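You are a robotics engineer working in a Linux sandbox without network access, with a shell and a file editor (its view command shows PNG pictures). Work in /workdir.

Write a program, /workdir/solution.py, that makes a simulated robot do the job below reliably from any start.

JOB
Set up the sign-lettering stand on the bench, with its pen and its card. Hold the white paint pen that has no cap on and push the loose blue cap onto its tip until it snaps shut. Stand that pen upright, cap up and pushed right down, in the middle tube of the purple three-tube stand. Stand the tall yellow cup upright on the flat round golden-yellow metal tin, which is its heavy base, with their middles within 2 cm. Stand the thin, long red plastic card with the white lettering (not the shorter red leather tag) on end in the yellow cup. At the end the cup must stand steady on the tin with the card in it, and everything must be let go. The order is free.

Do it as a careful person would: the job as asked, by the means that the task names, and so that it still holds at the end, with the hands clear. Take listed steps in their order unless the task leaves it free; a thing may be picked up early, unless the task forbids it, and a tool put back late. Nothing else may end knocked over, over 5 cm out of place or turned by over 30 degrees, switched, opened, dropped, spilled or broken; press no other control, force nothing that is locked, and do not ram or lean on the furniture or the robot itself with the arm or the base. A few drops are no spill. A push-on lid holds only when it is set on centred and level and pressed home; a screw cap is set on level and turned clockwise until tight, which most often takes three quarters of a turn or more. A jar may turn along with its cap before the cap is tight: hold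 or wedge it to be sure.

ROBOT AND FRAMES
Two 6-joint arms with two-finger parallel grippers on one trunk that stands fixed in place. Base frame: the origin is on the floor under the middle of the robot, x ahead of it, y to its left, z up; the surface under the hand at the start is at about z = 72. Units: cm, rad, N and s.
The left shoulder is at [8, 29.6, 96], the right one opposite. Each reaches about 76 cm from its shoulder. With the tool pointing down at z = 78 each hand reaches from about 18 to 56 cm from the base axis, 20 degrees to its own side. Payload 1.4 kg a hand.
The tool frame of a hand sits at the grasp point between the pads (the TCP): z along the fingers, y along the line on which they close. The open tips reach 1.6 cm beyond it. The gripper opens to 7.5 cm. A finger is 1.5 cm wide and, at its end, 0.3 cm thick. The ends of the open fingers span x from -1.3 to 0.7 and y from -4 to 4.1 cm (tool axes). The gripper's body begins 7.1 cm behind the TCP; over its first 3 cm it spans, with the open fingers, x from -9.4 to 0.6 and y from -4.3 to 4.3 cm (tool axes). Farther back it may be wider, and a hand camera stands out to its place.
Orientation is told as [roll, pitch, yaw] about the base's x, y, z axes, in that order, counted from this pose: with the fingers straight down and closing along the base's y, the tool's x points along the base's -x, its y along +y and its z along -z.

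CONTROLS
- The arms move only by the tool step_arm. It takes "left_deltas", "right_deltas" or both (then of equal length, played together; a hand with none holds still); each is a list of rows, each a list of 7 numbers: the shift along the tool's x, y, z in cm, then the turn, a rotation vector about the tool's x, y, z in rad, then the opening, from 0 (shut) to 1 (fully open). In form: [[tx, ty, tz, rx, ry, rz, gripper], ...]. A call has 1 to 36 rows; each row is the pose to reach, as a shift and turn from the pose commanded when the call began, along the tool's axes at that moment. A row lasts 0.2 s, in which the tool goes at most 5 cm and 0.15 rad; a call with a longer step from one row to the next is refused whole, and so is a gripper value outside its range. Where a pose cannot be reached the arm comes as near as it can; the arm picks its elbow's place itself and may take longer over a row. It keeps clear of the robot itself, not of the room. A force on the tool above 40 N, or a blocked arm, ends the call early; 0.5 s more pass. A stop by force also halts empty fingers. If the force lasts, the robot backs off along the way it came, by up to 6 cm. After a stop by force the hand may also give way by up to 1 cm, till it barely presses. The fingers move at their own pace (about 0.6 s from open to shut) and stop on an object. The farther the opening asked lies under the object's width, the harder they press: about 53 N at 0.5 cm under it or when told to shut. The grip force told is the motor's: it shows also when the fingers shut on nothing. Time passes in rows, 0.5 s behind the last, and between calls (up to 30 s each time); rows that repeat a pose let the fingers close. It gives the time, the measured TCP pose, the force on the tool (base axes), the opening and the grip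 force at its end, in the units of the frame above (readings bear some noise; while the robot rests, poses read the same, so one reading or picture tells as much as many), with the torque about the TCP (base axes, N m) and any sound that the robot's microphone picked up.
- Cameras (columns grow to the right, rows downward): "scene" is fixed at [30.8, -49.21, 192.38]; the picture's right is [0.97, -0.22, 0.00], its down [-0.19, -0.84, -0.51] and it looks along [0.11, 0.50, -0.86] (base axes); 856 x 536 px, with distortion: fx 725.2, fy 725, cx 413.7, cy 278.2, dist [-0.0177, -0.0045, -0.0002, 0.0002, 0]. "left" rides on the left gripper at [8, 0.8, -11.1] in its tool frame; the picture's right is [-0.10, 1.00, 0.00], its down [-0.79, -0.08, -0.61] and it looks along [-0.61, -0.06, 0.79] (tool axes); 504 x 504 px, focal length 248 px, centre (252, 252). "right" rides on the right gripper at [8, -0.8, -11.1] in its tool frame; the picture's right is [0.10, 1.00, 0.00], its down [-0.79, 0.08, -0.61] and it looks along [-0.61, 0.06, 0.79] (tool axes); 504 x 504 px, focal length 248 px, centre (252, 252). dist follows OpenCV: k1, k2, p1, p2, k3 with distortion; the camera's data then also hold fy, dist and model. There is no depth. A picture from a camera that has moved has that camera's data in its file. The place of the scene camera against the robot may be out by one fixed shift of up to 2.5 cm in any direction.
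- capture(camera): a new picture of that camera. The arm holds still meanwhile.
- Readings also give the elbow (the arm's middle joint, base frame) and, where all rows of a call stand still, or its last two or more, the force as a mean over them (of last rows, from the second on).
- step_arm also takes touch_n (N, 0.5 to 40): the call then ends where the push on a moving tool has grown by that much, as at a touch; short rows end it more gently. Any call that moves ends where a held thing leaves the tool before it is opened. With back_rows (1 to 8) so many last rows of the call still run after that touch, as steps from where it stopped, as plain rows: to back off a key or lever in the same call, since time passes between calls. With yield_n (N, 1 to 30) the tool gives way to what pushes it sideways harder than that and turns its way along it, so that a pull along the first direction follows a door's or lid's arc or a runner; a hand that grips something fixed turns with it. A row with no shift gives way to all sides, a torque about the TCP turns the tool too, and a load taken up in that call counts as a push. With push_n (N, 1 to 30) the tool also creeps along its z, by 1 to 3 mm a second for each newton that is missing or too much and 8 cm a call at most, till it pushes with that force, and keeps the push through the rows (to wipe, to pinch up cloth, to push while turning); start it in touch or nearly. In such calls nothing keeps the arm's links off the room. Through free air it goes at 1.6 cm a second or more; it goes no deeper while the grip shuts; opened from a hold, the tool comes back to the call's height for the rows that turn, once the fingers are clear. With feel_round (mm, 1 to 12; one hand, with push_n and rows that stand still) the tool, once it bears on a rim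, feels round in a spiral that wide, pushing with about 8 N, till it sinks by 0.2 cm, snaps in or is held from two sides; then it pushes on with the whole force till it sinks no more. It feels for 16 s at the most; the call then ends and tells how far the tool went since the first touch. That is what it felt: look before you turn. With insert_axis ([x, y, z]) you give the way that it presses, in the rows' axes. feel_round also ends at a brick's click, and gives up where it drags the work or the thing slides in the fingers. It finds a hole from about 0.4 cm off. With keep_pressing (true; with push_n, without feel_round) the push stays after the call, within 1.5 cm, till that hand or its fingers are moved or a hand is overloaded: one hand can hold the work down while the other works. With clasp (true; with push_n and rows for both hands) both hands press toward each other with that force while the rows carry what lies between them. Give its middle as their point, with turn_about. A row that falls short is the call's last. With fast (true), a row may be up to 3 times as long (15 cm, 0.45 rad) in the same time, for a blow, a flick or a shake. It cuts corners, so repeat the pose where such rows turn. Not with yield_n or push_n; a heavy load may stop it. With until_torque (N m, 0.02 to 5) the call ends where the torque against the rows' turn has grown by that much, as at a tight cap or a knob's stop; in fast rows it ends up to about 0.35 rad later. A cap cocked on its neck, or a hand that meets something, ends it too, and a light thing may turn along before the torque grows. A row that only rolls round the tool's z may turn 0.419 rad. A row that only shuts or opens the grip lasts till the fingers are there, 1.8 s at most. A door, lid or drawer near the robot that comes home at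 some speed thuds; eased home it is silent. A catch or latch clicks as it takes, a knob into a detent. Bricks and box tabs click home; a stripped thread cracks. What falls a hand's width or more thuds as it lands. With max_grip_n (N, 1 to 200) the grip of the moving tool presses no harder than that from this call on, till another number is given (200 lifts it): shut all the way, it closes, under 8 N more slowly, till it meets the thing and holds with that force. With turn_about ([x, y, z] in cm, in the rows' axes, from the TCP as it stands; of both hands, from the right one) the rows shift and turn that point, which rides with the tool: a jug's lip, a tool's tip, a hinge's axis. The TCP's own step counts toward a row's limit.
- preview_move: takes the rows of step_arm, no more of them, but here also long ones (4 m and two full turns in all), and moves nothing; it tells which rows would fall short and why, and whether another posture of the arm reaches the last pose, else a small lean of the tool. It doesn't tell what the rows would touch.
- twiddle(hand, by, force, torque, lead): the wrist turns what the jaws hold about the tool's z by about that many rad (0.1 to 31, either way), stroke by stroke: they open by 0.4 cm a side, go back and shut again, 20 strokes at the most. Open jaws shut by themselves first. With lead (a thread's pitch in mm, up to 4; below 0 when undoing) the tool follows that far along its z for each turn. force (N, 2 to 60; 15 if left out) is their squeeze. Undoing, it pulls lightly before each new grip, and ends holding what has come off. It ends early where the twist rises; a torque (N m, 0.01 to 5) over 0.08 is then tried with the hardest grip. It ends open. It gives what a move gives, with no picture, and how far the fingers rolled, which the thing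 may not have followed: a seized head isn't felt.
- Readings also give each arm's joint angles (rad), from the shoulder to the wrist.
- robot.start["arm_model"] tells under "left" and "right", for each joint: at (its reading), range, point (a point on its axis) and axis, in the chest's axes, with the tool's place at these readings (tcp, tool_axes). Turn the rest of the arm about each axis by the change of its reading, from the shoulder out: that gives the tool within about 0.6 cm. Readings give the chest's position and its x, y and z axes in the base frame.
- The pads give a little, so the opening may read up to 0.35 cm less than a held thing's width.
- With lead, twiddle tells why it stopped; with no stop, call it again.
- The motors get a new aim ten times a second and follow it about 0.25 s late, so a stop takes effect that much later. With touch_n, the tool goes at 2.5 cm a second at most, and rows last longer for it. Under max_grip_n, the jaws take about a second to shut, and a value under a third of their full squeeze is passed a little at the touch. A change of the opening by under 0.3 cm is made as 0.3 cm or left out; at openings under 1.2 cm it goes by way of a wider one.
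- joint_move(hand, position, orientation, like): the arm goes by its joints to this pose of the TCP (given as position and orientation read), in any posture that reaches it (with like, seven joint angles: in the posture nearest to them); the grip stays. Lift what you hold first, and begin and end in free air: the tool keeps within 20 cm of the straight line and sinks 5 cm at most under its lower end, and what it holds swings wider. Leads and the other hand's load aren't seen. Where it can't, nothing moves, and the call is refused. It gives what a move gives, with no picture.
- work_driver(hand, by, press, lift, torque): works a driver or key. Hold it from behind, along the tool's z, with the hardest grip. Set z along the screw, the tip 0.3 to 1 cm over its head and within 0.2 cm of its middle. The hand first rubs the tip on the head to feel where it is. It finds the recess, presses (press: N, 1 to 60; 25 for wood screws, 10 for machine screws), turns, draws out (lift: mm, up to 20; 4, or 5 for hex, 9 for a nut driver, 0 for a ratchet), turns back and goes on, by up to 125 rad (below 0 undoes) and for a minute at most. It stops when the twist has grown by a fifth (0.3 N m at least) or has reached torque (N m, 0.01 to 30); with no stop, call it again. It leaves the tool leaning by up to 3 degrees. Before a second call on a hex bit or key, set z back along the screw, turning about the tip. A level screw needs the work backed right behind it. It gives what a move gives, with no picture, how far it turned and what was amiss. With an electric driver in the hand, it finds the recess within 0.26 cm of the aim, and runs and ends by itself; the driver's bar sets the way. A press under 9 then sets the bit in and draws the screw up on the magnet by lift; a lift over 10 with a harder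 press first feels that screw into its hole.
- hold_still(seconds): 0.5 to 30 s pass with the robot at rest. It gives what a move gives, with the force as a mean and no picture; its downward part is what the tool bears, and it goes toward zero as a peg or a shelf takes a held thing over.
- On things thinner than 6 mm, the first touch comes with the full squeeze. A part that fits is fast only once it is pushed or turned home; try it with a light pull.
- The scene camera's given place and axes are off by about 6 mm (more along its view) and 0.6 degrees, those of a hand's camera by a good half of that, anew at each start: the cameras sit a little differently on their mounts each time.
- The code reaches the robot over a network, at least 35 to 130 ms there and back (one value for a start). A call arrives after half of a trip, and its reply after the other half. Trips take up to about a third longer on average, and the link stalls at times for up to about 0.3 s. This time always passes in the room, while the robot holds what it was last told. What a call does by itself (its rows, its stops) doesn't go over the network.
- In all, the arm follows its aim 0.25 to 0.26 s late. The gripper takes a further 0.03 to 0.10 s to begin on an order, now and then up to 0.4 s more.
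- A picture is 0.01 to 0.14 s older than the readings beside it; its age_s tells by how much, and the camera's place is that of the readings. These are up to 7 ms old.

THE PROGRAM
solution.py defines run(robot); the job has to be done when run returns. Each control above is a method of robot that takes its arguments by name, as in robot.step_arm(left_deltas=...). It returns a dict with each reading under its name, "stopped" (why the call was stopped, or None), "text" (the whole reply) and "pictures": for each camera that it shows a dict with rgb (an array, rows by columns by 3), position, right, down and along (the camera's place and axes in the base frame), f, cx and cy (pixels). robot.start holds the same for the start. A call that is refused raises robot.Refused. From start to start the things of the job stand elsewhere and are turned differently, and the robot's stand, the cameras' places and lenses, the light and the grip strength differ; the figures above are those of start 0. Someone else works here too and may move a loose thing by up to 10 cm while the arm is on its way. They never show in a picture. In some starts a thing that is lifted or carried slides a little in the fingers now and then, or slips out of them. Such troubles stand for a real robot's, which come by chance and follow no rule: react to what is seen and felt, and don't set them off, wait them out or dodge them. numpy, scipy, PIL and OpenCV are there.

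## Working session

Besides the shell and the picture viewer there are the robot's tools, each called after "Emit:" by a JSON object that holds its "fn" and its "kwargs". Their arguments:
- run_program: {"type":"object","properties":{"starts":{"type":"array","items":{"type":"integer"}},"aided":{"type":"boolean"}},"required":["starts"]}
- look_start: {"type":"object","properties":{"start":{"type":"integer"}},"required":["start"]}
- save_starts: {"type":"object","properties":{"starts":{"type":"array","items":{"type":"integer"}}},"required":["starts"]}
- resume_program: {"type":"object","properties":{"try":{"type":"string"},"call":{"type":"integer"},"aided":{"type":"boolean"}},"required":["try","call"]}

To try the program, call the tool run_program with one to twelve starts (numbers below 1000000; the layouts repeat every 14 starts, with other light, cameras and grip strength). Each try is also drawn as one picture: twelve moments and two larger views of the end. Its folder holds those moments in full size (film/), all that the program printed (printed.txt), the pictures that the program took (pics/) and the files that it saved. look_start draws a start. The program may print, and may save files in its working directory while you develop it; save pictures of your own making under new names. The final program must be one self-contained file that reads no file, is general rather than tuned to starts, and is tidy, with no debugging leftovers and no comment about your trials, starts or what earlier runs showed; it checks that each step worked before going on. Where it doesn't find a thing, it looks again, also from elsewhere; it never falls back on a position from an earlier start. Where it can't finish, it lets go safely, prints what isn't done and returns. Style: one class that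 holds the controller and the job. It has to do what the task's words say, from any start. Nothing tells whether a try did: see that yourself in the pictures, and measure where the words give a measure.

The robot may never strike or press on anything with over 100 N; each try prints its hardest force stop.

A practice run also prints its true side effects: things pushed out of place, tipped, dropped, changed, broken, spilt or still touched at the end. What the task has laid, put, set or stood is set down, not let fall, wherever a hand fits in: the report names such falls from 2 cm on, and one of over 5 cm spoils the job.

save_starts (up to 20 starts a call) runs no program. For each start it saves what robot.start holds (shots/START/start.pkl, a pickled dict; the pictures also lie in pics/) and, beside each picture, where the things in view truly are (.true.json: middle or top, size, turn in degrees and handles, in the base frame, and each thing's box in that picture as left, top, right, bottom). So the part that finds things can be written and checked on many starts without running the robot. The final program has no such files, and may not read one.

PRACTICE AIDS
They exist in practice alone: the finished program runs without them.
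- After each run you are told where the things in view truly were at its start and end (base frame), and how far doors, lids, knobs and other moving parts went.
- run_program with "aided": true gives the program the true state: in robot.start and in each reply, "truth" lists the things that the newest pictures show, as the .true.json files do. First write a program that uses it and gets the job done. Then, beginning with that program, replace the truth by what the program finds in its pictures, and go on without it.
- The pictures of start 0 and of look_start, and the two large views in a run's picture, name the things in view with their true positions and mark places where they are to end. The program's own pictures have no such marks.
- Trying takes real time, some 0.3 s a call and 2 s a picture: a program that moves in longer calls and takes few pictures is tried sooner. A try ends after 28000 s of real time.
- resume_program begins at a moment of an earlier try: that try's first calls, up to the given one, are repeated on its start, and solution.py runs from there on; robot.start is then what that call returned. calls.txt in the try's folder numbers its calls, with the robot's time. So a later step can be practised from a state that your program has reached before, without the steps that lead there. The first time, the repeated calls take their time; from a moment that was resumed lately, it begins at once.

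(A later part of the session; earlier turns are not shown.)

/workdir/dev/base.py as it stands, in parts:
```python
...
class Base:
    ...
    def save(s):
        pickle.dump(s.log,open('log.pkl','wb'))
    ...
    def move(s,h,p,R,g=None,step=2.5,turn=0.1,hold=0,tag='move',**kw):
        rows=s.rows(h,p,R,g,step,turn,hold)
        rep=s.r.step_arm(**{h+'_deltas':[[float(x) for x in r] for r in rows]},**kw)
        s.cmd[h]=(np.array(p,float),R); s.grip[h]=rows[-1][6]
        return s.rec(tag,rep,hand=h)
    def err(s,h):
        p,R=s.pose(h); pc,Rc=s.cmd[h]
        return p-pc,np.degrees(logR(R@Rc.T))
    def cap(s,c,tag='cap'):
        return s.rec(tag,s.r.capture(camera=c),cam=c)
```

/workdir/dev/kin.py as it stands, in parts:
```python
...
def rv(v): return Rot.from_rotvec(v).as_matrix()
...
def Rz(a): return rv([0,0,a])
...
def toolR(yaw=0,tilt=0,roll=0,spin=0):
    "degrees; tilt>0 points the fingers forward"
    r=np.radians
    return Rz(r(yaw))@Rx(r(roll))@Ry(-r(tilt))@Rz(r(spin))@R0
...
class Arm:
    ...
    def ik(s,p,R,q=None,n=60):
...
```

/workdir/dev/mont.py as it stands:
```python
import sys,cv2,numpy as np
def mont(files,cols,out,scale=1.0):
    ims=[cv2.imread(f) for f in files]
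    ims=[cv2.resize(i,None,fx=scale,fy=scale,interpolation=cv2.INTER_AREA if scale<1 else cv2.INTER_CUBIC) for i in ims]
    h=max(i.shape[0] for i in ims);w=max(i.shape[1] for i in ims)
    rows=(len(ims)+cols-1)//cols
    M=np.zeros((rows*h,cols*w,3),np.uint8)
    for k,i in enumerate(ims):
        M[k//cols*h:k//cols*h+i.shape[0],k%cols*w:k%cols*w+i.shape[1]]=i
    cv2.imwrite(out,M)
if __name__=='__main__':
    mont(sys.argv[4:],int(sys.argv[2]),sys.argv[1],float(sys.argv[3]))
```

Emit:
{"fn": "run_program", "kwargs": {"starts": [0], "aided": true}}

```text
start 0: the program ran to its end; ended at 50 s after 49 calls; force stops 0; side effects: none; picture: runs/002_start0/film.png
truly, at the start (base frame, cm): paint pen middle [50.1, -4.9, 72.8], turned 91.0 degrees; paint pen stand middle well top [54.0, 15.0, 72.8], turned 0.0 degrees; pen cup middle [52.8, 40.6, 76.5], turned -63.0 degrees; wax tin middle [48.9, 4.0, 73.0], turned 24.0 degrees; colour swatch middle [48.7, 32.1, 72.2], turned -156.0 degrees; paint pen cap middle [48.0, -23.0, 74.0], turned 0.0 degrees; paint pen stand middle [54.0, 15.0, 74.4], turned 0.0 degrees; badge front middle [61.2, -43.5, 72.3], turned -88.0 degrees; badge back middle [61.2, -35.0, 72.3], turned -88.0 degrees; printed vase middle [65.1, 32.1, 76.5], turned 20.0 degrees; paint pot cap middle [67.5, 17.5, 77.2], turned -92.0 degrees; printed mount middle [61.0, 6.5, 72.9], turned -88.0 degrees; ball bearing middle [60.5, -23.5, 72.3], turned -92.0 degrees; leather key tag middle [63.0, -53.0, 72.2], turned -88.0 degrees; paint pot middle [67.5, 17.5, 74.7], turned -92.0 degrees
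truly, at the end (base frame, cm): paint pen middle [50.1, -4.9, 72.8], turned 91.0 degrees; paint pen stand middle well top [54.0, 15.0, 72.8], turned 0.0 degrees; pen cup middle [52.8, 40.6, 76.5], turned -63.0 degrees; wax tin middle [48.9, 4.0, 73.0], turned 24.0 degrees; colour swatch middle [48.7, 32.1, 72.2], turned -156.0 degrees; paint pen cap middle [48.0, -23.0, 74.0], turned 0.0 degrees; idler wheel middle [61.2, -15.0, 72.9], turned -88.0 degrees; ball bearing middle [60.5, -23.5, 72.3], turned -92.0 degrees; brass insert middle [60.5, -0.5, 72.6], turned -92.0 degrees; ball bearing middle [64.5, -25.0, 72.3], turned -88.0 degrees; brass insert middle [64.0, -2.5, 72.6], turned -88.0 degrees; idler wheel middle [68.0, -13.0, 72.9], turned -95.0 degrees; ball bearing middle [68.0, -23.0, 72.3], turned -95.0 degrees; badge back middle [61.2, -35.0, 72.3], turned -88.0 degrees; printed mount middle [61.0, 6.5, 72.9], turned -88.0 degrees; brass insert middle [67.5, -1.0, 72.6], turned -95.0 degrees
0.63 -0.23] [-0.5, 1.7, 3.1] [-0.04, -0.05, -0.02] None dq [ 0.13 -0.68 -0.52  0.65  0.13  0.3 ]
0 72.5 [ 42.3  -14.77  73.62] [ 0.06 -0.63 -0.23] [-1.9, 0.1, 5.3] [-0.06, -0.1, 0.0] None dq [ 0.13 -1.36 -0.56  1.37  0.13  0.3 ]
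0 72 [ 42.3  -14.77  73.6 ] [ 0.06 -0.63 -0.23] [-4.3, 0.0, 7.0] [-0.02, -0.1, -0.04] None dq [ 0.13 -1.99 -0.57  2.07  0.13  0.3 ]
0 71.5 [ 42.29 -14.77  73.59] [ 0.06 -0.52 -0.23] [-5.8, -2.2, 8.7] [-0.02, -0.09, -0.08] None dq [ 0.13 -2.7  -0.56  2.76  0.13  0.3 ]
0 71 [ 42.29 -14.77  73.56] [ 0.11 -0.4  -0.23] [-6.4, -0.9, 12.9] [-0.04, -0.09, -0.11] None dq [ 0.13 -3.18 -0.76  3.62  0.13  0.3 ]
0 70.5 [ 42.3  -14.77  73.54] [ 0.11 -0.17 -0.11] [-5.4, -0.6, 14.1] [-0.08, -0.06, -0.09] None dq [ 0.13 -3.73 -1.11  4.63  0.01  0.24]
0 70 [ 42.31 -14.77  73.55] [ 0.06 -0.   -0.11] [-6.7, -2.0, 16.2] [-0.02, -0.1, -0.06] None dq [ 0.13 -4.23 -1.2   5.46  0.01  0.24]
0 69 [ 42.32 -14.76  73.51] [ 0.11  0.4  -0.  ] [-4.9, -2.8, 20.2] [-0.02, -0.08, -0.1] None dq [ 0.02 -5.33 -1.73  7.42 -0.22  0.01]
30 76 [ 42.32 -14.95  76.45] [ 0.35 -0.2   0.03] [0.6, 0.0, 1.9] [-0.02, 0.06, 0.02] None dq [-0.27 -0.54 -0.45  0.64 -0.32 -0.14]
30 75 [ 42.18 -14.98  75.38] [ 0.25 -0.2   0.03] [0.3, -0.4, 1.6] [0.05, 0.07, 0.02] None dq [-0.15 -0.52 -0.29  0.46 -0.32 -0.14]
30 74 [ 42.26 -14.96  74.44] [ 0.25 -0.2   0.03] [0.6, 0.1, 2.0] [0.02, 0.06, 0.05] None dq [-0.15 -0.61 -0.45  0.71 -0.2  -0.14]
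30 73.5 [ 42.28 -14.96  73.93] [ 0.35 -0.31  0.03] [0.7, 0.1, 1.4] [0.04, 0.03, 0.0] None dq [-0.27 -0.59 -0.37  0.61 -0.2  -0.14]
30 73 [ 42.29 -14.95  73.42] [ 0.25 -0.2  -0.03] [0.0, -0.6, 0.7] [0.0, 0.06, 0.05] None dq [-0.15 -0.52 -0.39  0.56 -0.2  -0.14]
30 72.5 [ 42.31 -14.95  73.31] [ 0.35 -0.31  0.03] [-3.0, -0.7, 7.3] [0.01, 0.1, 0.0] None dq [-0.16 -1.33 -0.38  1.36 -0.2  -0.14]
30 72 [ 42.31 -14.96  73.28] [ 0.25 -0.31 -0.09] [-4.9, -1.5, 11.6] [-0.01, 0.1, -0.04] None dq [-0.16 -2.31 -0.35  2.2  -0.15 -0.14]
30 71.5 [ 42.32 -14.99  73.28] [ 0.15 -0.42 -0.03] [-6.7, -2.2, 16.0] [0.04, 0.03, -0.04] None dq [-0.16 -3.19 -0.31  3.15 -0.03 -0.14]
30 71 [ 42.33 -15.02  73.25] [-0.3  -0.6  -0.06] [-9.4, -4.0, 20.5] [0.03, 0.07, -0.04] None dq [ 0.02 -4.08 -0.23  3.97  0.48 -0.14]
30 70.5 [ 42.33 -15.01  73.2 ] [-0.79 -0.71 -0.06] [-12.4, -3.9, 23.9] [0.04, -0.06, -0.13] None dq [ 0.25 -4.98 -0.14  4.77  1.   -0.25]
30 70 [ 42.32 -14.99  73.16] [-1.28 -0.89  0.16] [-15.9, -4.3, 30.2] [0.02, -0.07, -0.15] None dq [ 0.42 -5.94 -0.02  5.5   1.46 -0.54]
```

```bash
cd /workdir; ls runs/002_start0 runs/002_start0/*/; cat runs/002_start0/printed.txt | cut -c1-600 | head -90; head -20 runs/002_start0/calls.txt | cut -c1-250
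```

```text
runs/002_start0:
calls.txt
film
film.png
log.pkl
pics
printed.txt
solution.py

runs/002_start0/film/:
00_0s.png
01_5s.png
02_11s.png
03_11s.png
04_17s.png
05_23s.png
06_28s.png
07_33s.png
08_39s.png
09_39s.png
10_45s.png
11_50s.png

runs/002_start0/pics/:
000_left.json
000_left.png
000_right.json
000_right.png
000_scene.json
000_scene.png
002_right.json
002_right.png
004_right.json
004_right.png
007_right.json
007_right.png
009_right.json
009_right.png
011_right.json
011_right.png
014_right.json
014_right.png
016_right.json
016_right.png
018_right.json
018_right.png
022_right.json
022_right.png
027_right.json
027_right.png
036_right.json
036_right.png
042_right.json
042_right.png
047_right.json
047_right.png
056_right.json
056_right.png
/workdir/runs/002_start0 ['Refused', 'start']
{'paint pen': {'name': 'paint pen', 'centre': [50.1, -4.9, 72.8], 'size': [1.6, 1.6, 12.3], 'yaw': 91.0, 'tilt': 90, 'foot_top_z': [71.7, 73.9]}, 'paint pen stand middle well': {'name': 'paint pen stand middle well', 'top': [54.0, 15.0, 72.8], 'size': [2.2, 2.2], 'yaw': 0.0}, 'pen cup': {'name': 'pen cup', 'centre': [52.8, 40.6, 76.5], 'size': [6.4, 6.4, 9.0], 'yaw': -63.0, 'tilt': 0, 'foot_top_z': [72.0, 81.0]}, 'wax tin': {'name': 'wax tin', 'centre': [48.9, 4.0, 73.0], 'size': [8.4, 8.4, 2.0], 'yaw': 24.0, 'tilt': 0, 'foot_top_z': [72.0, 74.0]}, 'colour swatch': {'name': 'colour swatch', 'c
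t: 2.4
left_position: [30.85, 24.74, 98.78]
left_orientation: [0.005, -0.002, 0.002]
left_wrist_force: [-0.4, 0.0, 0.3]
left_ft_torque: [-0.02, -0.01, 0.02]
left_width: 7.49
left_finger_force: 0.1
left_joint angles: [0.18, 0.094, 0.0, 1.695, 1.351, 1.576, 0.182]
left_elbow: [10.4, 29.19, 122.3]
right_position: [35.98, -22.06, 92.33]
right_orientation: [0.005, -0.179, 0.004]
right_wrist_force: [-4.5, -2.5, -0.8]
right_ft_torque: [0.04, -0.02, 0.09]
right_width: 7.49
right_finger_force: 0.0
right_joint angles: [0.244, 0.166, 0.0, 1.855, 0.944, 1.607, 0.237]
right_elbow: [12.21, -28.5, 121.98]
right joints allow a turn about the tool's z of: [1.745, -2.443]
chest position: [-0.0, 0.0, 95.99]
chest axes: [[1.0, 0.0, 0.0], [0.0, 1.0, 0.0], [0.0, 0.0, 1.0]]
['stopped', 'text', 't', 'left_position', 'left_orientation', 'left_wrist_force', 'left_ft_torque', 'left_width', 'left_finger_force', 'left_joint angles', 'left_elbow', 'right_position', 'right_orientation', 'right_wrist_force', 'right_ft_torque', 'right_width', 'right_finger_force', 'right_joint angles', 'right_elbow', "right joints allow a turn about the tool's z of", 'chest position', 'chest axes', 'truth', 'pictures'] []
(array([-0.02, -0.06,  0.33]), array([ 0.28, -0.26,  0.28])) 4.613842487335205
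taken
['stopped', 'text', 'taken', 'truth', 'pictures'] 6.024103164672852
[38, -15, 88] (array([-0.06, -0.31,  0.14]), array([ 0.  , -0.4 ,  0.23])) [-6.6, -3.0, -1.0] None [0.39 0.51 1.58 1.05 1.57 0.38] 3.8 8.412510871887207
   dq [-0.3  -0.76  0.73 -0.41  0.12 -0.53] fk [0.04 0.03 0.  ]
[38, -15, 88] (array([ 0.05,  0.  , -0.19]), array([-0.16,  0.69, -0.06])) [0.7, -0.8, -1.1] None [0.46 0.26 1.94 0.64 1.72 0.43] 5.2 11.963033199310303
   dq [-0.12  0.88 -0.71  0.52 -0.09  0.07] fk [ 0.04 -0.   -0.02]
[40, -10, 84] (array([0.2 , 0.03, 0.39]), array([ 0.45, -0.08, -0.03])) [0.1, -0.8, 1.9] None [0.59 0.35 2.01 0.33 1.85 0.53] 6.4 16.040011167526245
   dq [-0.23 -0.35 -0.46  0.54 -0.3  -0.01] fk [-0.04 -0.01 -0.01]
[42, -12, 82] (array([-0.02,  0.1 ,  0.21]), array([-0.13, -0.53, -0.34])) [-1.6, 1.4, -0.2] None [ 0.47  0.49  1.86  0.43  1.56 -0.05] 8.2 20.509148597717285
   dq [ 0.38 -0.46  0.28 -0.29  0.55  0.54] fk [-0.01  0.05 -0.01]
[42, -12, 82] (array([ 0.07, -0.11,  0.12]), array([ 0.33, -0.19,  0.11])) [-3.3, -3.4, 0.2] None [0.49 0.55 1.76 0.64 1.86 0.99] 11.0 25.395314931869507
   dq [-0.28 -0.31  0.3  -0.41 -0.26 -0.36] fk [ 0.02  0.01 -0.03]
[44, -23, 82] (array([-0.06,  0.05,  0.2 ]), array([-0.4 , -0.52, -0.17])) [-5.9, -0.5, 0.4] None [0.17 0.72 1.48 0.93 1.58 0.17] 13.0 31.71047616004944
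   dq [ 0.24 -0.62  0.6  -0.35  0.53  0.41] fk [ 0.   -0.02 -0.03]
[44, -12, 84] (array([ 0.01, -0.1 , -0.35]), array([-0.17,  0.82,  0.24])) [3.9, 2.2, -0.6] None [ 0.55  0.34  2.19 -0.08  1.94  0.41] 15.2 37.2835431098938
   dq [-0.3   0.56 -0.27  0.42 -0.6  -0.25] fk [-0.06 -0.01 -0.01]
0 76 [ 42.25 -14.78  76.52] [ 0.06 -0.63 -0.23] [-0.2, 0.5, 1.9] [-0.03, 0.02, -0.08] None dq [ 0.24 -0.45 -0.48  0.43  0.13  0.3 ]
0 75 [ 42.34 -14.74  75.56] [ 0.06 -0.63 -0.23] [0.2, 0.0, 1.0] [-0.05, 0.06, -0.06] None dq [ 0.24 -0.48 -0.67  0.55  0.13  0.3 ]
0 74 [ 42.25 -14.78  74.51] [-0.   -0.52 -0.23] [-1.2, 1.0, 2.6] [-0.06, 0.05, -0.01] None dq [ 0.24 -0.49 -0.51  0.51  0.13  0.3 ]
0 73.5 [ 42.27 -14.78  74.01] [-0.   -0.52 -0.23] [-0.4, 0.8, 2.8] [-0.05, -0.02, -0.04] None dq [ 0.13 -0.4  -0.59  0.5   0.13  0.3 ]
0 73 [ 42.3  -14.78  73.65] [ 0.06 -0.63 -0.23] [-0.5, 1.7, 3.1] [-0.04, -0.05, -0.02] None dq [ 0.13 -0.68 -0.52  0.65  0.13  0.3 ]
0 72.5 [ 42.3  -14.77  73.62] [ 0.06 -0.63 -0.23] [-1.9, 0.1, 5.3] [-0.06, -0.1, 0.0] None dq [ 0.13 -1.36 -0.56  1.37  0.13  0.3 ]
0 72 [ 42.3  -14.77  73.6 ] [ 0.06 -0.63 -0.23] [-4.3, 0.0, 7.0] [-0.02, -0.1, -0.04] None dq [ 0.13 -1.99 -0.57  2.07  0.13  0.3 ]
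0 71.5 [ 42.29 -14.77  73.59] [ 0.06 -0.52 -0.23] [-5.8, -2.2, 8.7] [-0.02, -0.09, -0.08] None dq [ 0.13 -2.7  -0.56  2.76  0.13  0.3 ]
0 71 [ 42.29 -14.77  73.56] [ 0.11 -0.4  -0.23] [-6.4, -0.9, 12.9] [-0.04, -0.09, -0.11] None dq [ 0.13 -3.18 -0.76  3.62  0.13  0.3 ]
0 70.5 [ 42.3  -14.77  73.54] [ 0.11 -0.17 -0.11] [-5.4, -0.6, 14.1] [-0.08, -0.06, -0.09] None dq [ 0.13 -3.73 -1.11  4.63  0.01  0.24]
0 70 [ 42.31 -14.77  73.55] [ 0.06 -0.   -0.11] [-6.7, -2.0, 16.2] [-0.02, -0.1, -0.06] None dq [ 0.13 -4.23 -1.2   5.46  0.01  0.24]
0 69 [ 42.32 -14.76  73.51] [ 0.11  0.4  -0.  ] [-4.9, -2.8, 20.2] [-0.02, -0.08, -0.1] None dq [ 0.02 -5.33 -1.73  7.42 -0.22  0.01]
30 76 [ 42.32 -14.95  76.45] [ 0.35 -0.2   0.03] [0.6, 0.0, 1.9] [-0.02, 0.06, 0.02] None dq [-0.27 -0.54 -0.45  0.64 -0.32 -0.14]
30 75 [ 42.18 -14.98  75.38] [ 0.25 -0.2   0.03] [0.3, -0.4, 1.6] [0.05, 0.07, 0.02] None dq [-0.15 -0.52 -0.29  0.46 -0.32 -0.14]
30 74 [ 42.26 -14.96  74.44] [ 0.25 -0.2   0.03] [0.6, 0.1, 2.0] [0.02, 0.06, 0.05] None dq [-0.15 -0.61 -0.45  0.71 -0.2  -0.14]
30 73.5 [ 42.28 -14.96  73.93] [ 0.35 -0.31  0.03] [0.7, 0.1, 1.4] [0.04, 0.03, 0.0] None dq [-0.27 -0.59 -0.37  0.61 -0.2  -0.14]
30 73 [ 42.29 -14.95  73.42] [ 0.25 -0.2  -0.03] [0.0, -0.6, 0.7] [0.0, 0.06, 0.05] None dq [-0.15 -0.52 -0.39  0.56 -0.2  -0.14]
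30 72.5 [ 42.31 -14.95  73.31] [ 0.35 -0.31  0.03] [-3.0, -0.7, 7.3] [0.01, 0.1, 0.0] None dq [-0.16 -1.33 -0.38  1.36 -0.2  -0.14]
30 72 [ 42.31 -14.96  73.28] [ 0.25 -0.31 -0.09] [-4.9, -1.5, 11.6] [-0.01, 0.1, -0.04] None dq [-0.16 -2.31 -0.35  2.2  -0.15 -0.14]
30 71.5 [ 42.32 -14.99  73.28] [ 0.15 -0.42 -0.03] [-6.7, -2.2, 16.0] [0.04, 0.03, -0.04] None dq [-0.16 -3.19 -0.31  3.15 -0.03 -0.14]
30 71 [ 42.33 -15.02  73.25] [-0.3  -0.6  -0.06] [-9.4, -4.0, 20.5] [0.03, 0.07, -0.04] None dq [ 0.02 -4.08 -0.23  3.97  0.48 -0.14]
30 70.5 [ 42.33 -15.01  73.2 ] [-0.79 -0.71 -0.06] [-12.4, -3.9, 23.9] [0.04, -0.06, -0.13] None dq [ 0.25 -4.98 -0.14  4.77  1.   -0.25]
30 70 [ 42.32 -14.99  73.16] [-1.28 -0.89  0.16] [-15.9, -4.3, 30.2] [0.02, -0.07, -0.15] None dq [ 0.42 -5.94 -0.02  5.5   1.46 -0.54]
1 2.4 s step_arm
2 2.4 s capture
3 3.8 s step_arm
4 3.8 s capture
5 5.2 s step_arm
6 5.2 s capture
7 6.4 s step_arm
8 6.4 s capture
9 8.2 s step_arm
10 8.2 s capture
11 11.0 s step_arm
12 11.0 s capture
13 13.0 s step_arm
14 13.0 s capture
15 15.2 s step_arm
16 15.2 s capture
17 17.4 s step_arm
18 19.1 s step_arm
19 19.2 s capture
20 20.3 s step_arm
```

View /workdir/runs/002_start0/film.png

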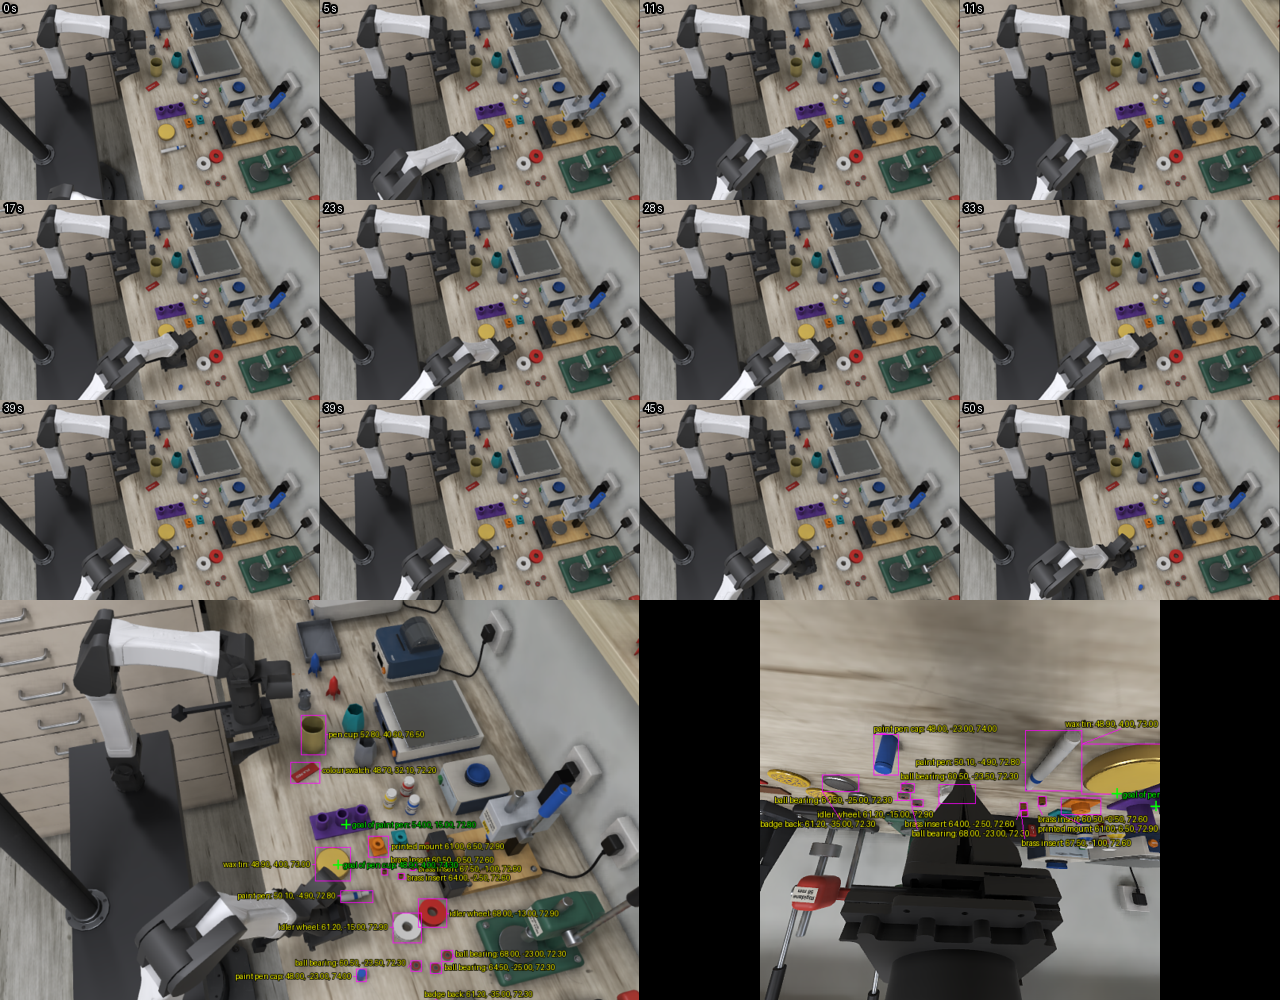

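```bash
cd /workdir; cat > dev/t2.py <<'E'
import sys;sys.path.insert(0,'dev')
from kin import *
import pickle,json,itertools
from scipy.optimize import least_squares
np.set_printoptions(precision=2,suppress=True,linewidth=150)
for s in range(20):
  st=pickle.load(open(f'shots/{s}/start.pkl','rb'))
  for h in('left','right'):
    P=st['pictures'][h]; C=np.array([P['right'],P['down'],P['along']]).T; c=P['position']
    T=[t for t in json.load(open(f'shots/{s}/pics/000_{h}.true.json'))['things'] if 'box' in t and t.get('tilt')==0 and 'centre' in t]
    cor=[np.array(t['centre'])+(np.array(list(itertools.product([-.5,.5],repeat=3)))*t['size'])@Rz(np.radians(t['yaw'])).T for t in T]
    def res(x,k=None):
        R=rv(x[3:])@C; out=[]
        for t,X in zip(T,cor):
            Y=(X-c-x[:3])@R; u=Y[:,:2]/Y[:,2:]*P['f']+[P['cx'],P['cy']]
            out+=list(np.r_[u.min(0),u.max(0)]-t['box'])
        return np.array(out)
    r=least_squares(res,np.zeros(6),loss='soft_l1')
    tcp=np.array(st[h+'_position']); dt=c+r.x[:3]+rv(r.x[3:])@(tcp-c)-tcp
    print(s,h,len(T),'cam',r.x[:3],'rot',np.degrees(r.x[3:]),'tcp',dt,'rms',np.median(np.abs(r.fun)).round(2),P['f'],P['cx'],P['cy'],P.get('dist'))
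E
python3 dev/t2.py; python3 dev/mont.py view/a.png 4 0.9 runs/002_start0/pics/0{02,04,07,09,11,14,16,18,22,27,36,56}_right.png
```

```text
0 left 10 cam [-0.81 -3.14  3.44] rot [0.58 1.42 3.97] tcp [-1.05 -2.48  3.23] rms 1.51 248.1 252.0 252.0 None
0 right 8 cam [ 2.61 -2.72  3.94] rot [ 0.23  3.96 -0.11] tcp [ 1.83 -2.69  3.41] rms 2.04 248.1 252.0 252.0 None
1 left 5 cam [-7.73  3.67 -7.47] rot [ -3.21 -11.91  -0.49] tcp [-5.64  3.02 -5.52] rms 2.77 248.1 252.0 252.0 None
1 right 5 cam [-2.29  0.99 -1.5 ] rot [-1.53 -4.16 -1.62] tcp [-1.5   0.47 -0.89] rms 0.91 248.1 252.0 252.0 None
2 left 10 cam [-1.02 -2.76  1.69] rot [ 1.45 -0.37  5.36] tcp [-0.93 -1.72  1.74] rms 1.91 248.1 252.0 252.0 None
2 right 8 cam [-0.44  0.34  3.51] rot [-1.06  1.05 -2.45] tcp [-0.62 -0.2   3.36] rms 1.35 248.1 252.0 252.0 None
3 left 8 cam [ 0.87 -0.79  1.79] rot [-0.38  0.55  1.63] tcp [ 0.79 -0.63  1.72] rms 2.43 248.1 252.0 252.0 None
3 right 8 cam [ 0.77 -2.47  2.31] rot [-0.38  0.66  4.9 ] tcp [ 0.58 -1.86  2.21] rms 3.96 248.1 252.0 252.0 None
4 left 9 cam [ 2.44 -0.73  3.57] rot [1.14 7.33 0.93] tcp [ 0.99 -0.38  2.61] rms 1.1 248.1 252.0 252.0 None
4 right 11 cam [-0.06 -1.    1.01] rot [-0.45  0.42  3.15] tcp [-0.2  -0.64  0.95] rms 0.77 248.1 252.0 252.0 None
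5 left 8 cam [-1.26 -1.54  1.75] rot [ 0.79 -2.54  0.78] tcp [-0.77 -1.28  2.11] rms 1.53 248.1 252.0 252.0 None
5 right 6 cam [ 0.58 -1.73  2.45] rot [2.84 3.03 3.87] tcp [-0.1  -0.64  2.11] rms 1.18 248.1 252.0 252.0 None
6 left 10 cam [-0.96 -0.58  2.38] rot [ 2.51  1.1  -2.02] tcp [-1.2  -0.37  2.2 ] rms 1.8 248.1 252.0 252.0 None
6 right 8 cam [-3.65  3.28  3.12] rot [-1.72  2.02 -0.48] tcp [-4.05  2.88  2.84] rms 1.39 248.1 252.0 252.0 None
7 left 5 cam [-4.07 -2.2  -1.12] rot [ 1.76 -3.74  1.58] tcp [-3.35 -1.64 -0.58] rms 1.29 248.1 252.0 252.0 None
7 right 5 cam [-3.03 -0.47  3.35] rot [-0.38  3.13  3.76] tcp [-3.7  -0.05  2.93] rms 1.74 248.1 252.0 252.0 None
8 left 10 cam [-0.95 -0.84  1.48] rot [-0.9  -2.45  2.21] tcp [-0.46 -0.7   1.83] rms 1.27 248.1 252.0 252.0 None
8 right 10 cam [ 0.38 -1.75 -0.45] rot [ 0.81 -1.5   1.12] tcp [ 0.64 -1.44 -0.22] rms 0.96 248.1 252.0 252.0 None
9 left 9 cam [ 1.46 -0.48  2.61] rot [ 3.43  8.05 -1.25] tcp [-0.12  0.02  1.49] rms 1.58 248.1 252.0 252.0 None
9 right 5 cam [-0.79 -3.48 -0.61] rot [ 2.68 -1.37  3.37] tcp [-0.59 -2.49 -0.37] rms 0.78 248.1 252.0 252.0 None
10 left 9 cam [-0.75 -1.26  1.63] rot [-1.8  -1.47  4.59] tcp [-0.42 -0.96  1.86] rms 1.46 248.1 252.0 252.0 None
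10 right 8 cam [ 3.88 -1.48  5.03] rot [3.83 7.5  4.06] tcp [ 2.28 -0.2   4.17] rms 2.5 248.1 252.0 252.0 None
11 left 9 cam [1.99 1.08 2.17] rot [-2.27  3.24  1.4 ] tcp [1.38 0.82 1.77] rms 2.28 248.1 252.0 252.0 None
11 right 7 cam [ 1.64 -0.98  4.48] rot [ 3.31  5.05 -1.37] tcp [ 0.68 -0.51  3.87] rms 1.51 248.1 252.0 252.0 None
12 left 10 cam [-0.53 -0.58  1.43] rot [ 2.43 -0.49 -0.24] tcp [-0.43 -0.14  1.48] rms 1.62 248.1 252.0 252.0 None
12 right 7 cam [-1.24  1.92 -0.55] rot [-0.94 -0.47 -1.14] tcp [-1.15  1.58 -0.5 ] rms 1.05 248.1 252.0 252.0 None
13 left 6 cam [-0.01  0.75  0.72] rot [-0.65 -0.24 -1.52] tcp [0.01 0.41 0.76] rms 2.56 248.1 252.0 252.0 None
13 right 6 cam [-1.99  0.68 -1.33] rot [-2.78 -4.58 -1.93] tcp [-1.13 -0.13 -0.65] rms 0.85 248.1 252.0 252.0 None
14 left 10 cam [-1.41 -1.83  1.81] rot [-0.02 -0.71  3.13] tcp [-1.24 -1.4   1.91] rms 1.37 248.1 252.0 252.0 None
14 right 7 cam [-0.75  1.58 -1.04] rot [-1.91 -2.2  -2.83] tcp [-0.32  0.81 -0.73] rms 0.93 248.1 252.0 252.0 None
15 left 10 cam [-0.12  2.21  3.25] rot [-1.66  6.22  0.67] tcp [-1.34  1.96  2.47] rms 3.91 248.1 252.0 252.0 None
15 right 6 cam [-1.17  2.84  4.73] rot [-3.26  1.08 -2.27] tcp [-1.38  1.89  4.57] rms 2.05 248.1 252.0 252.0 None
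16 left 10 cam [0.13 0.08 2.09] rot [-0.9   1.74  3.78] tcp [-0.18  0.43  1.85] rms 2.16 248.1 252.0 252.0 None
16 right 6 cam [0.35 0.46 1.86] rot [-0.88 -0.19 -2.08] tcp [ 0.4  -0.01  1.88] rms 1.2 248.1 252.0 252.0 None
17 left 9 cam [ 0.65 -1.14  2.84] rot [0.42 1.48 2.33] tcp [ 0.39 -0.74  2.63] rms 1.94 248.1 252.0 252.0 None
17 right 7 cam [ 1.57 -3.11  3.32] rot [0.65 2.02 5.3 ] tcp [ 1.08 -2.25  3.05] rms 3.39 248.1 252.0 252.0 None
18 left 10 cam [0.93 1.95 2.24] rot [-1.23  4.87 -1.47] tcp [-0.05  1.51  1.61] rms 3.22 248.1 252.0 252.0 None
18 right 8 cam [-0.17 -1.11  0.73] rot [1.27 0.46 3.7 ] tcp [-0.33 -0.35  0.69] rms 3.01 248.1 252.0 252.0 None
19 left 10 cam [1.09 2.21 3.33] rot [-3.04  1.6  -1.07] tcp [0.76 1.47 3.18] rms 2.28 248.1 252.0 252.0 None
19 right 10 cam [ 1.69 -1.09  3.05] rot [2.7  4.47 4.01] tcp [ 0.71 -0.03  2.52] rms 1.76 248.1 252.0 252.0 None
```

View /workdir/view/a.png

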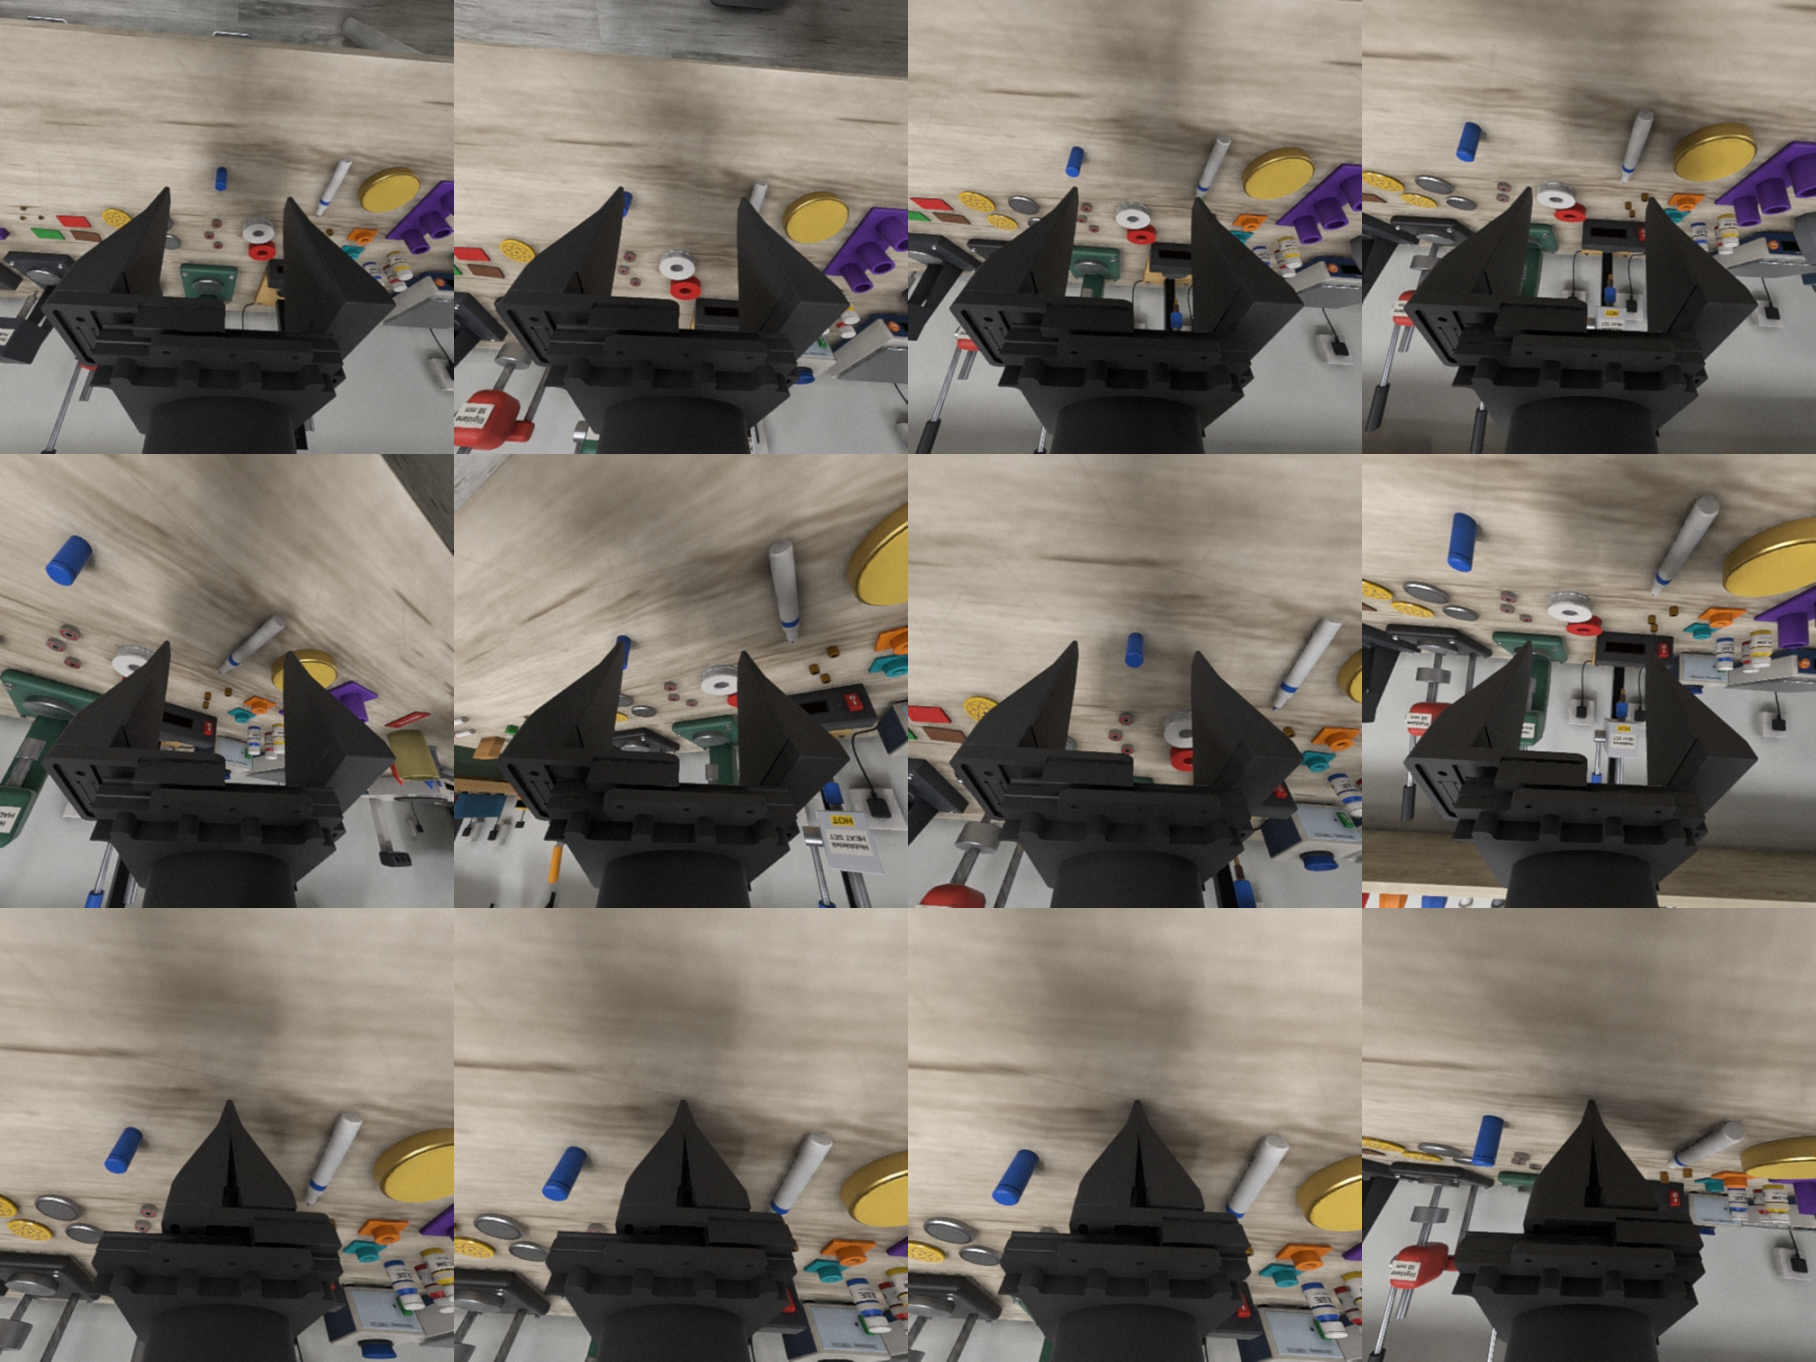

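```bash
cd /workdir; cat > solution.py <<'E'
import sys,os
sys.path.insert(0,'/workdir/dev')
from base import *
def run(robot):
    b=Base(robot)
    T={t['name']:np.array(t.get('centre',t.get('top'))) for t in robot.start['truth']}
    def go(h,p,R,g=None):
        p=np.array(p,float)
        q,e=b.arm[h].ik(p,R,b.q(h))
        if e>0.2: print('unreach',h,p); return False
        rep=b.move(h,p,R,g,step=4,turn=0.14); print(h,p,b.err(h),rep['stopped'])
        b.cap(h); return True
    st=T['paint pen stand']; pen=T['paint pen']; cap=T['paint pen cap']; cup=T['pen cup']; card=T['colour swatch']; tin=T['wax tin']
    h='right'
    go(h,[38,-20,92],toolR(0,10))
    go(h,cap+[1,0,8],toolR(0,10))
    go(h,cap+[1,0,4],toolR(0,30),0.5)
    go(h,cap+[1,0,8],toolR(20,15),0.25)
    go(h,pen+[0,-3,9],toolR(80,15),1)
    go(h,pen+[0,2,4],toolR(90,15),1)
    go(h,pen+[0,0,8],toolR(0,20),0.0)
    go(h,pen+[-1,0,4],toolR(0,25),1)
    go(h,tin+[0,0,12],toolR(30,30),1)
    go(h,[38,-10,92],toolR(0,10),1)
    go(h,[34,-35,94],toolR(0,0),1)
    h='left'
    go(h,[40,25,95],toolR(0,10))
    go(h,[44,15,92],toolR(-20,25))
    go(h,st+[0,0,14],toolR(-20,35))
    go(h,st+[0,0,9],toolR(-40,40))
    go(h,st+[0,0,10],toolR(-80,25))
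    go(h,tin+[0,0,10],toolR(-30,30))
    go(h,card+[0,0,14],toolR(0,10))
    go(h,card+[-2,0,6],toolR(-20,10),0.6)
    go(h,card+[-2,0,16],toolR(0,10),1)
    go(h,cup+[0,0,12],toolR(10,25),1)
    go(h,cup+[-2,0,8],toolR(10,40),1)
    go(h,[38,25,96],toolR(0,10),1)
    # views of the other gripper
    b.move('right',[40,-8,92],toolR(0,0),1.0)
    go('left',[42,8,92],toolR(-90,45),1)
    b.move('right',[40,-8,92],toolR(0,0),0.0,hold=3);b.cap('left')
    b.move('right',[40,-8,92],toolR(-60,0),0.0);b.cap('left')
    b.move('right',[40,-8,92],toolR(80,0),0.0);b.cap('left')
    b.move('right',[40,-8,92],toolR(80,0),1.0,hold=3);b.cap('left')
    b.save()
E
```

```text
(no output)
```

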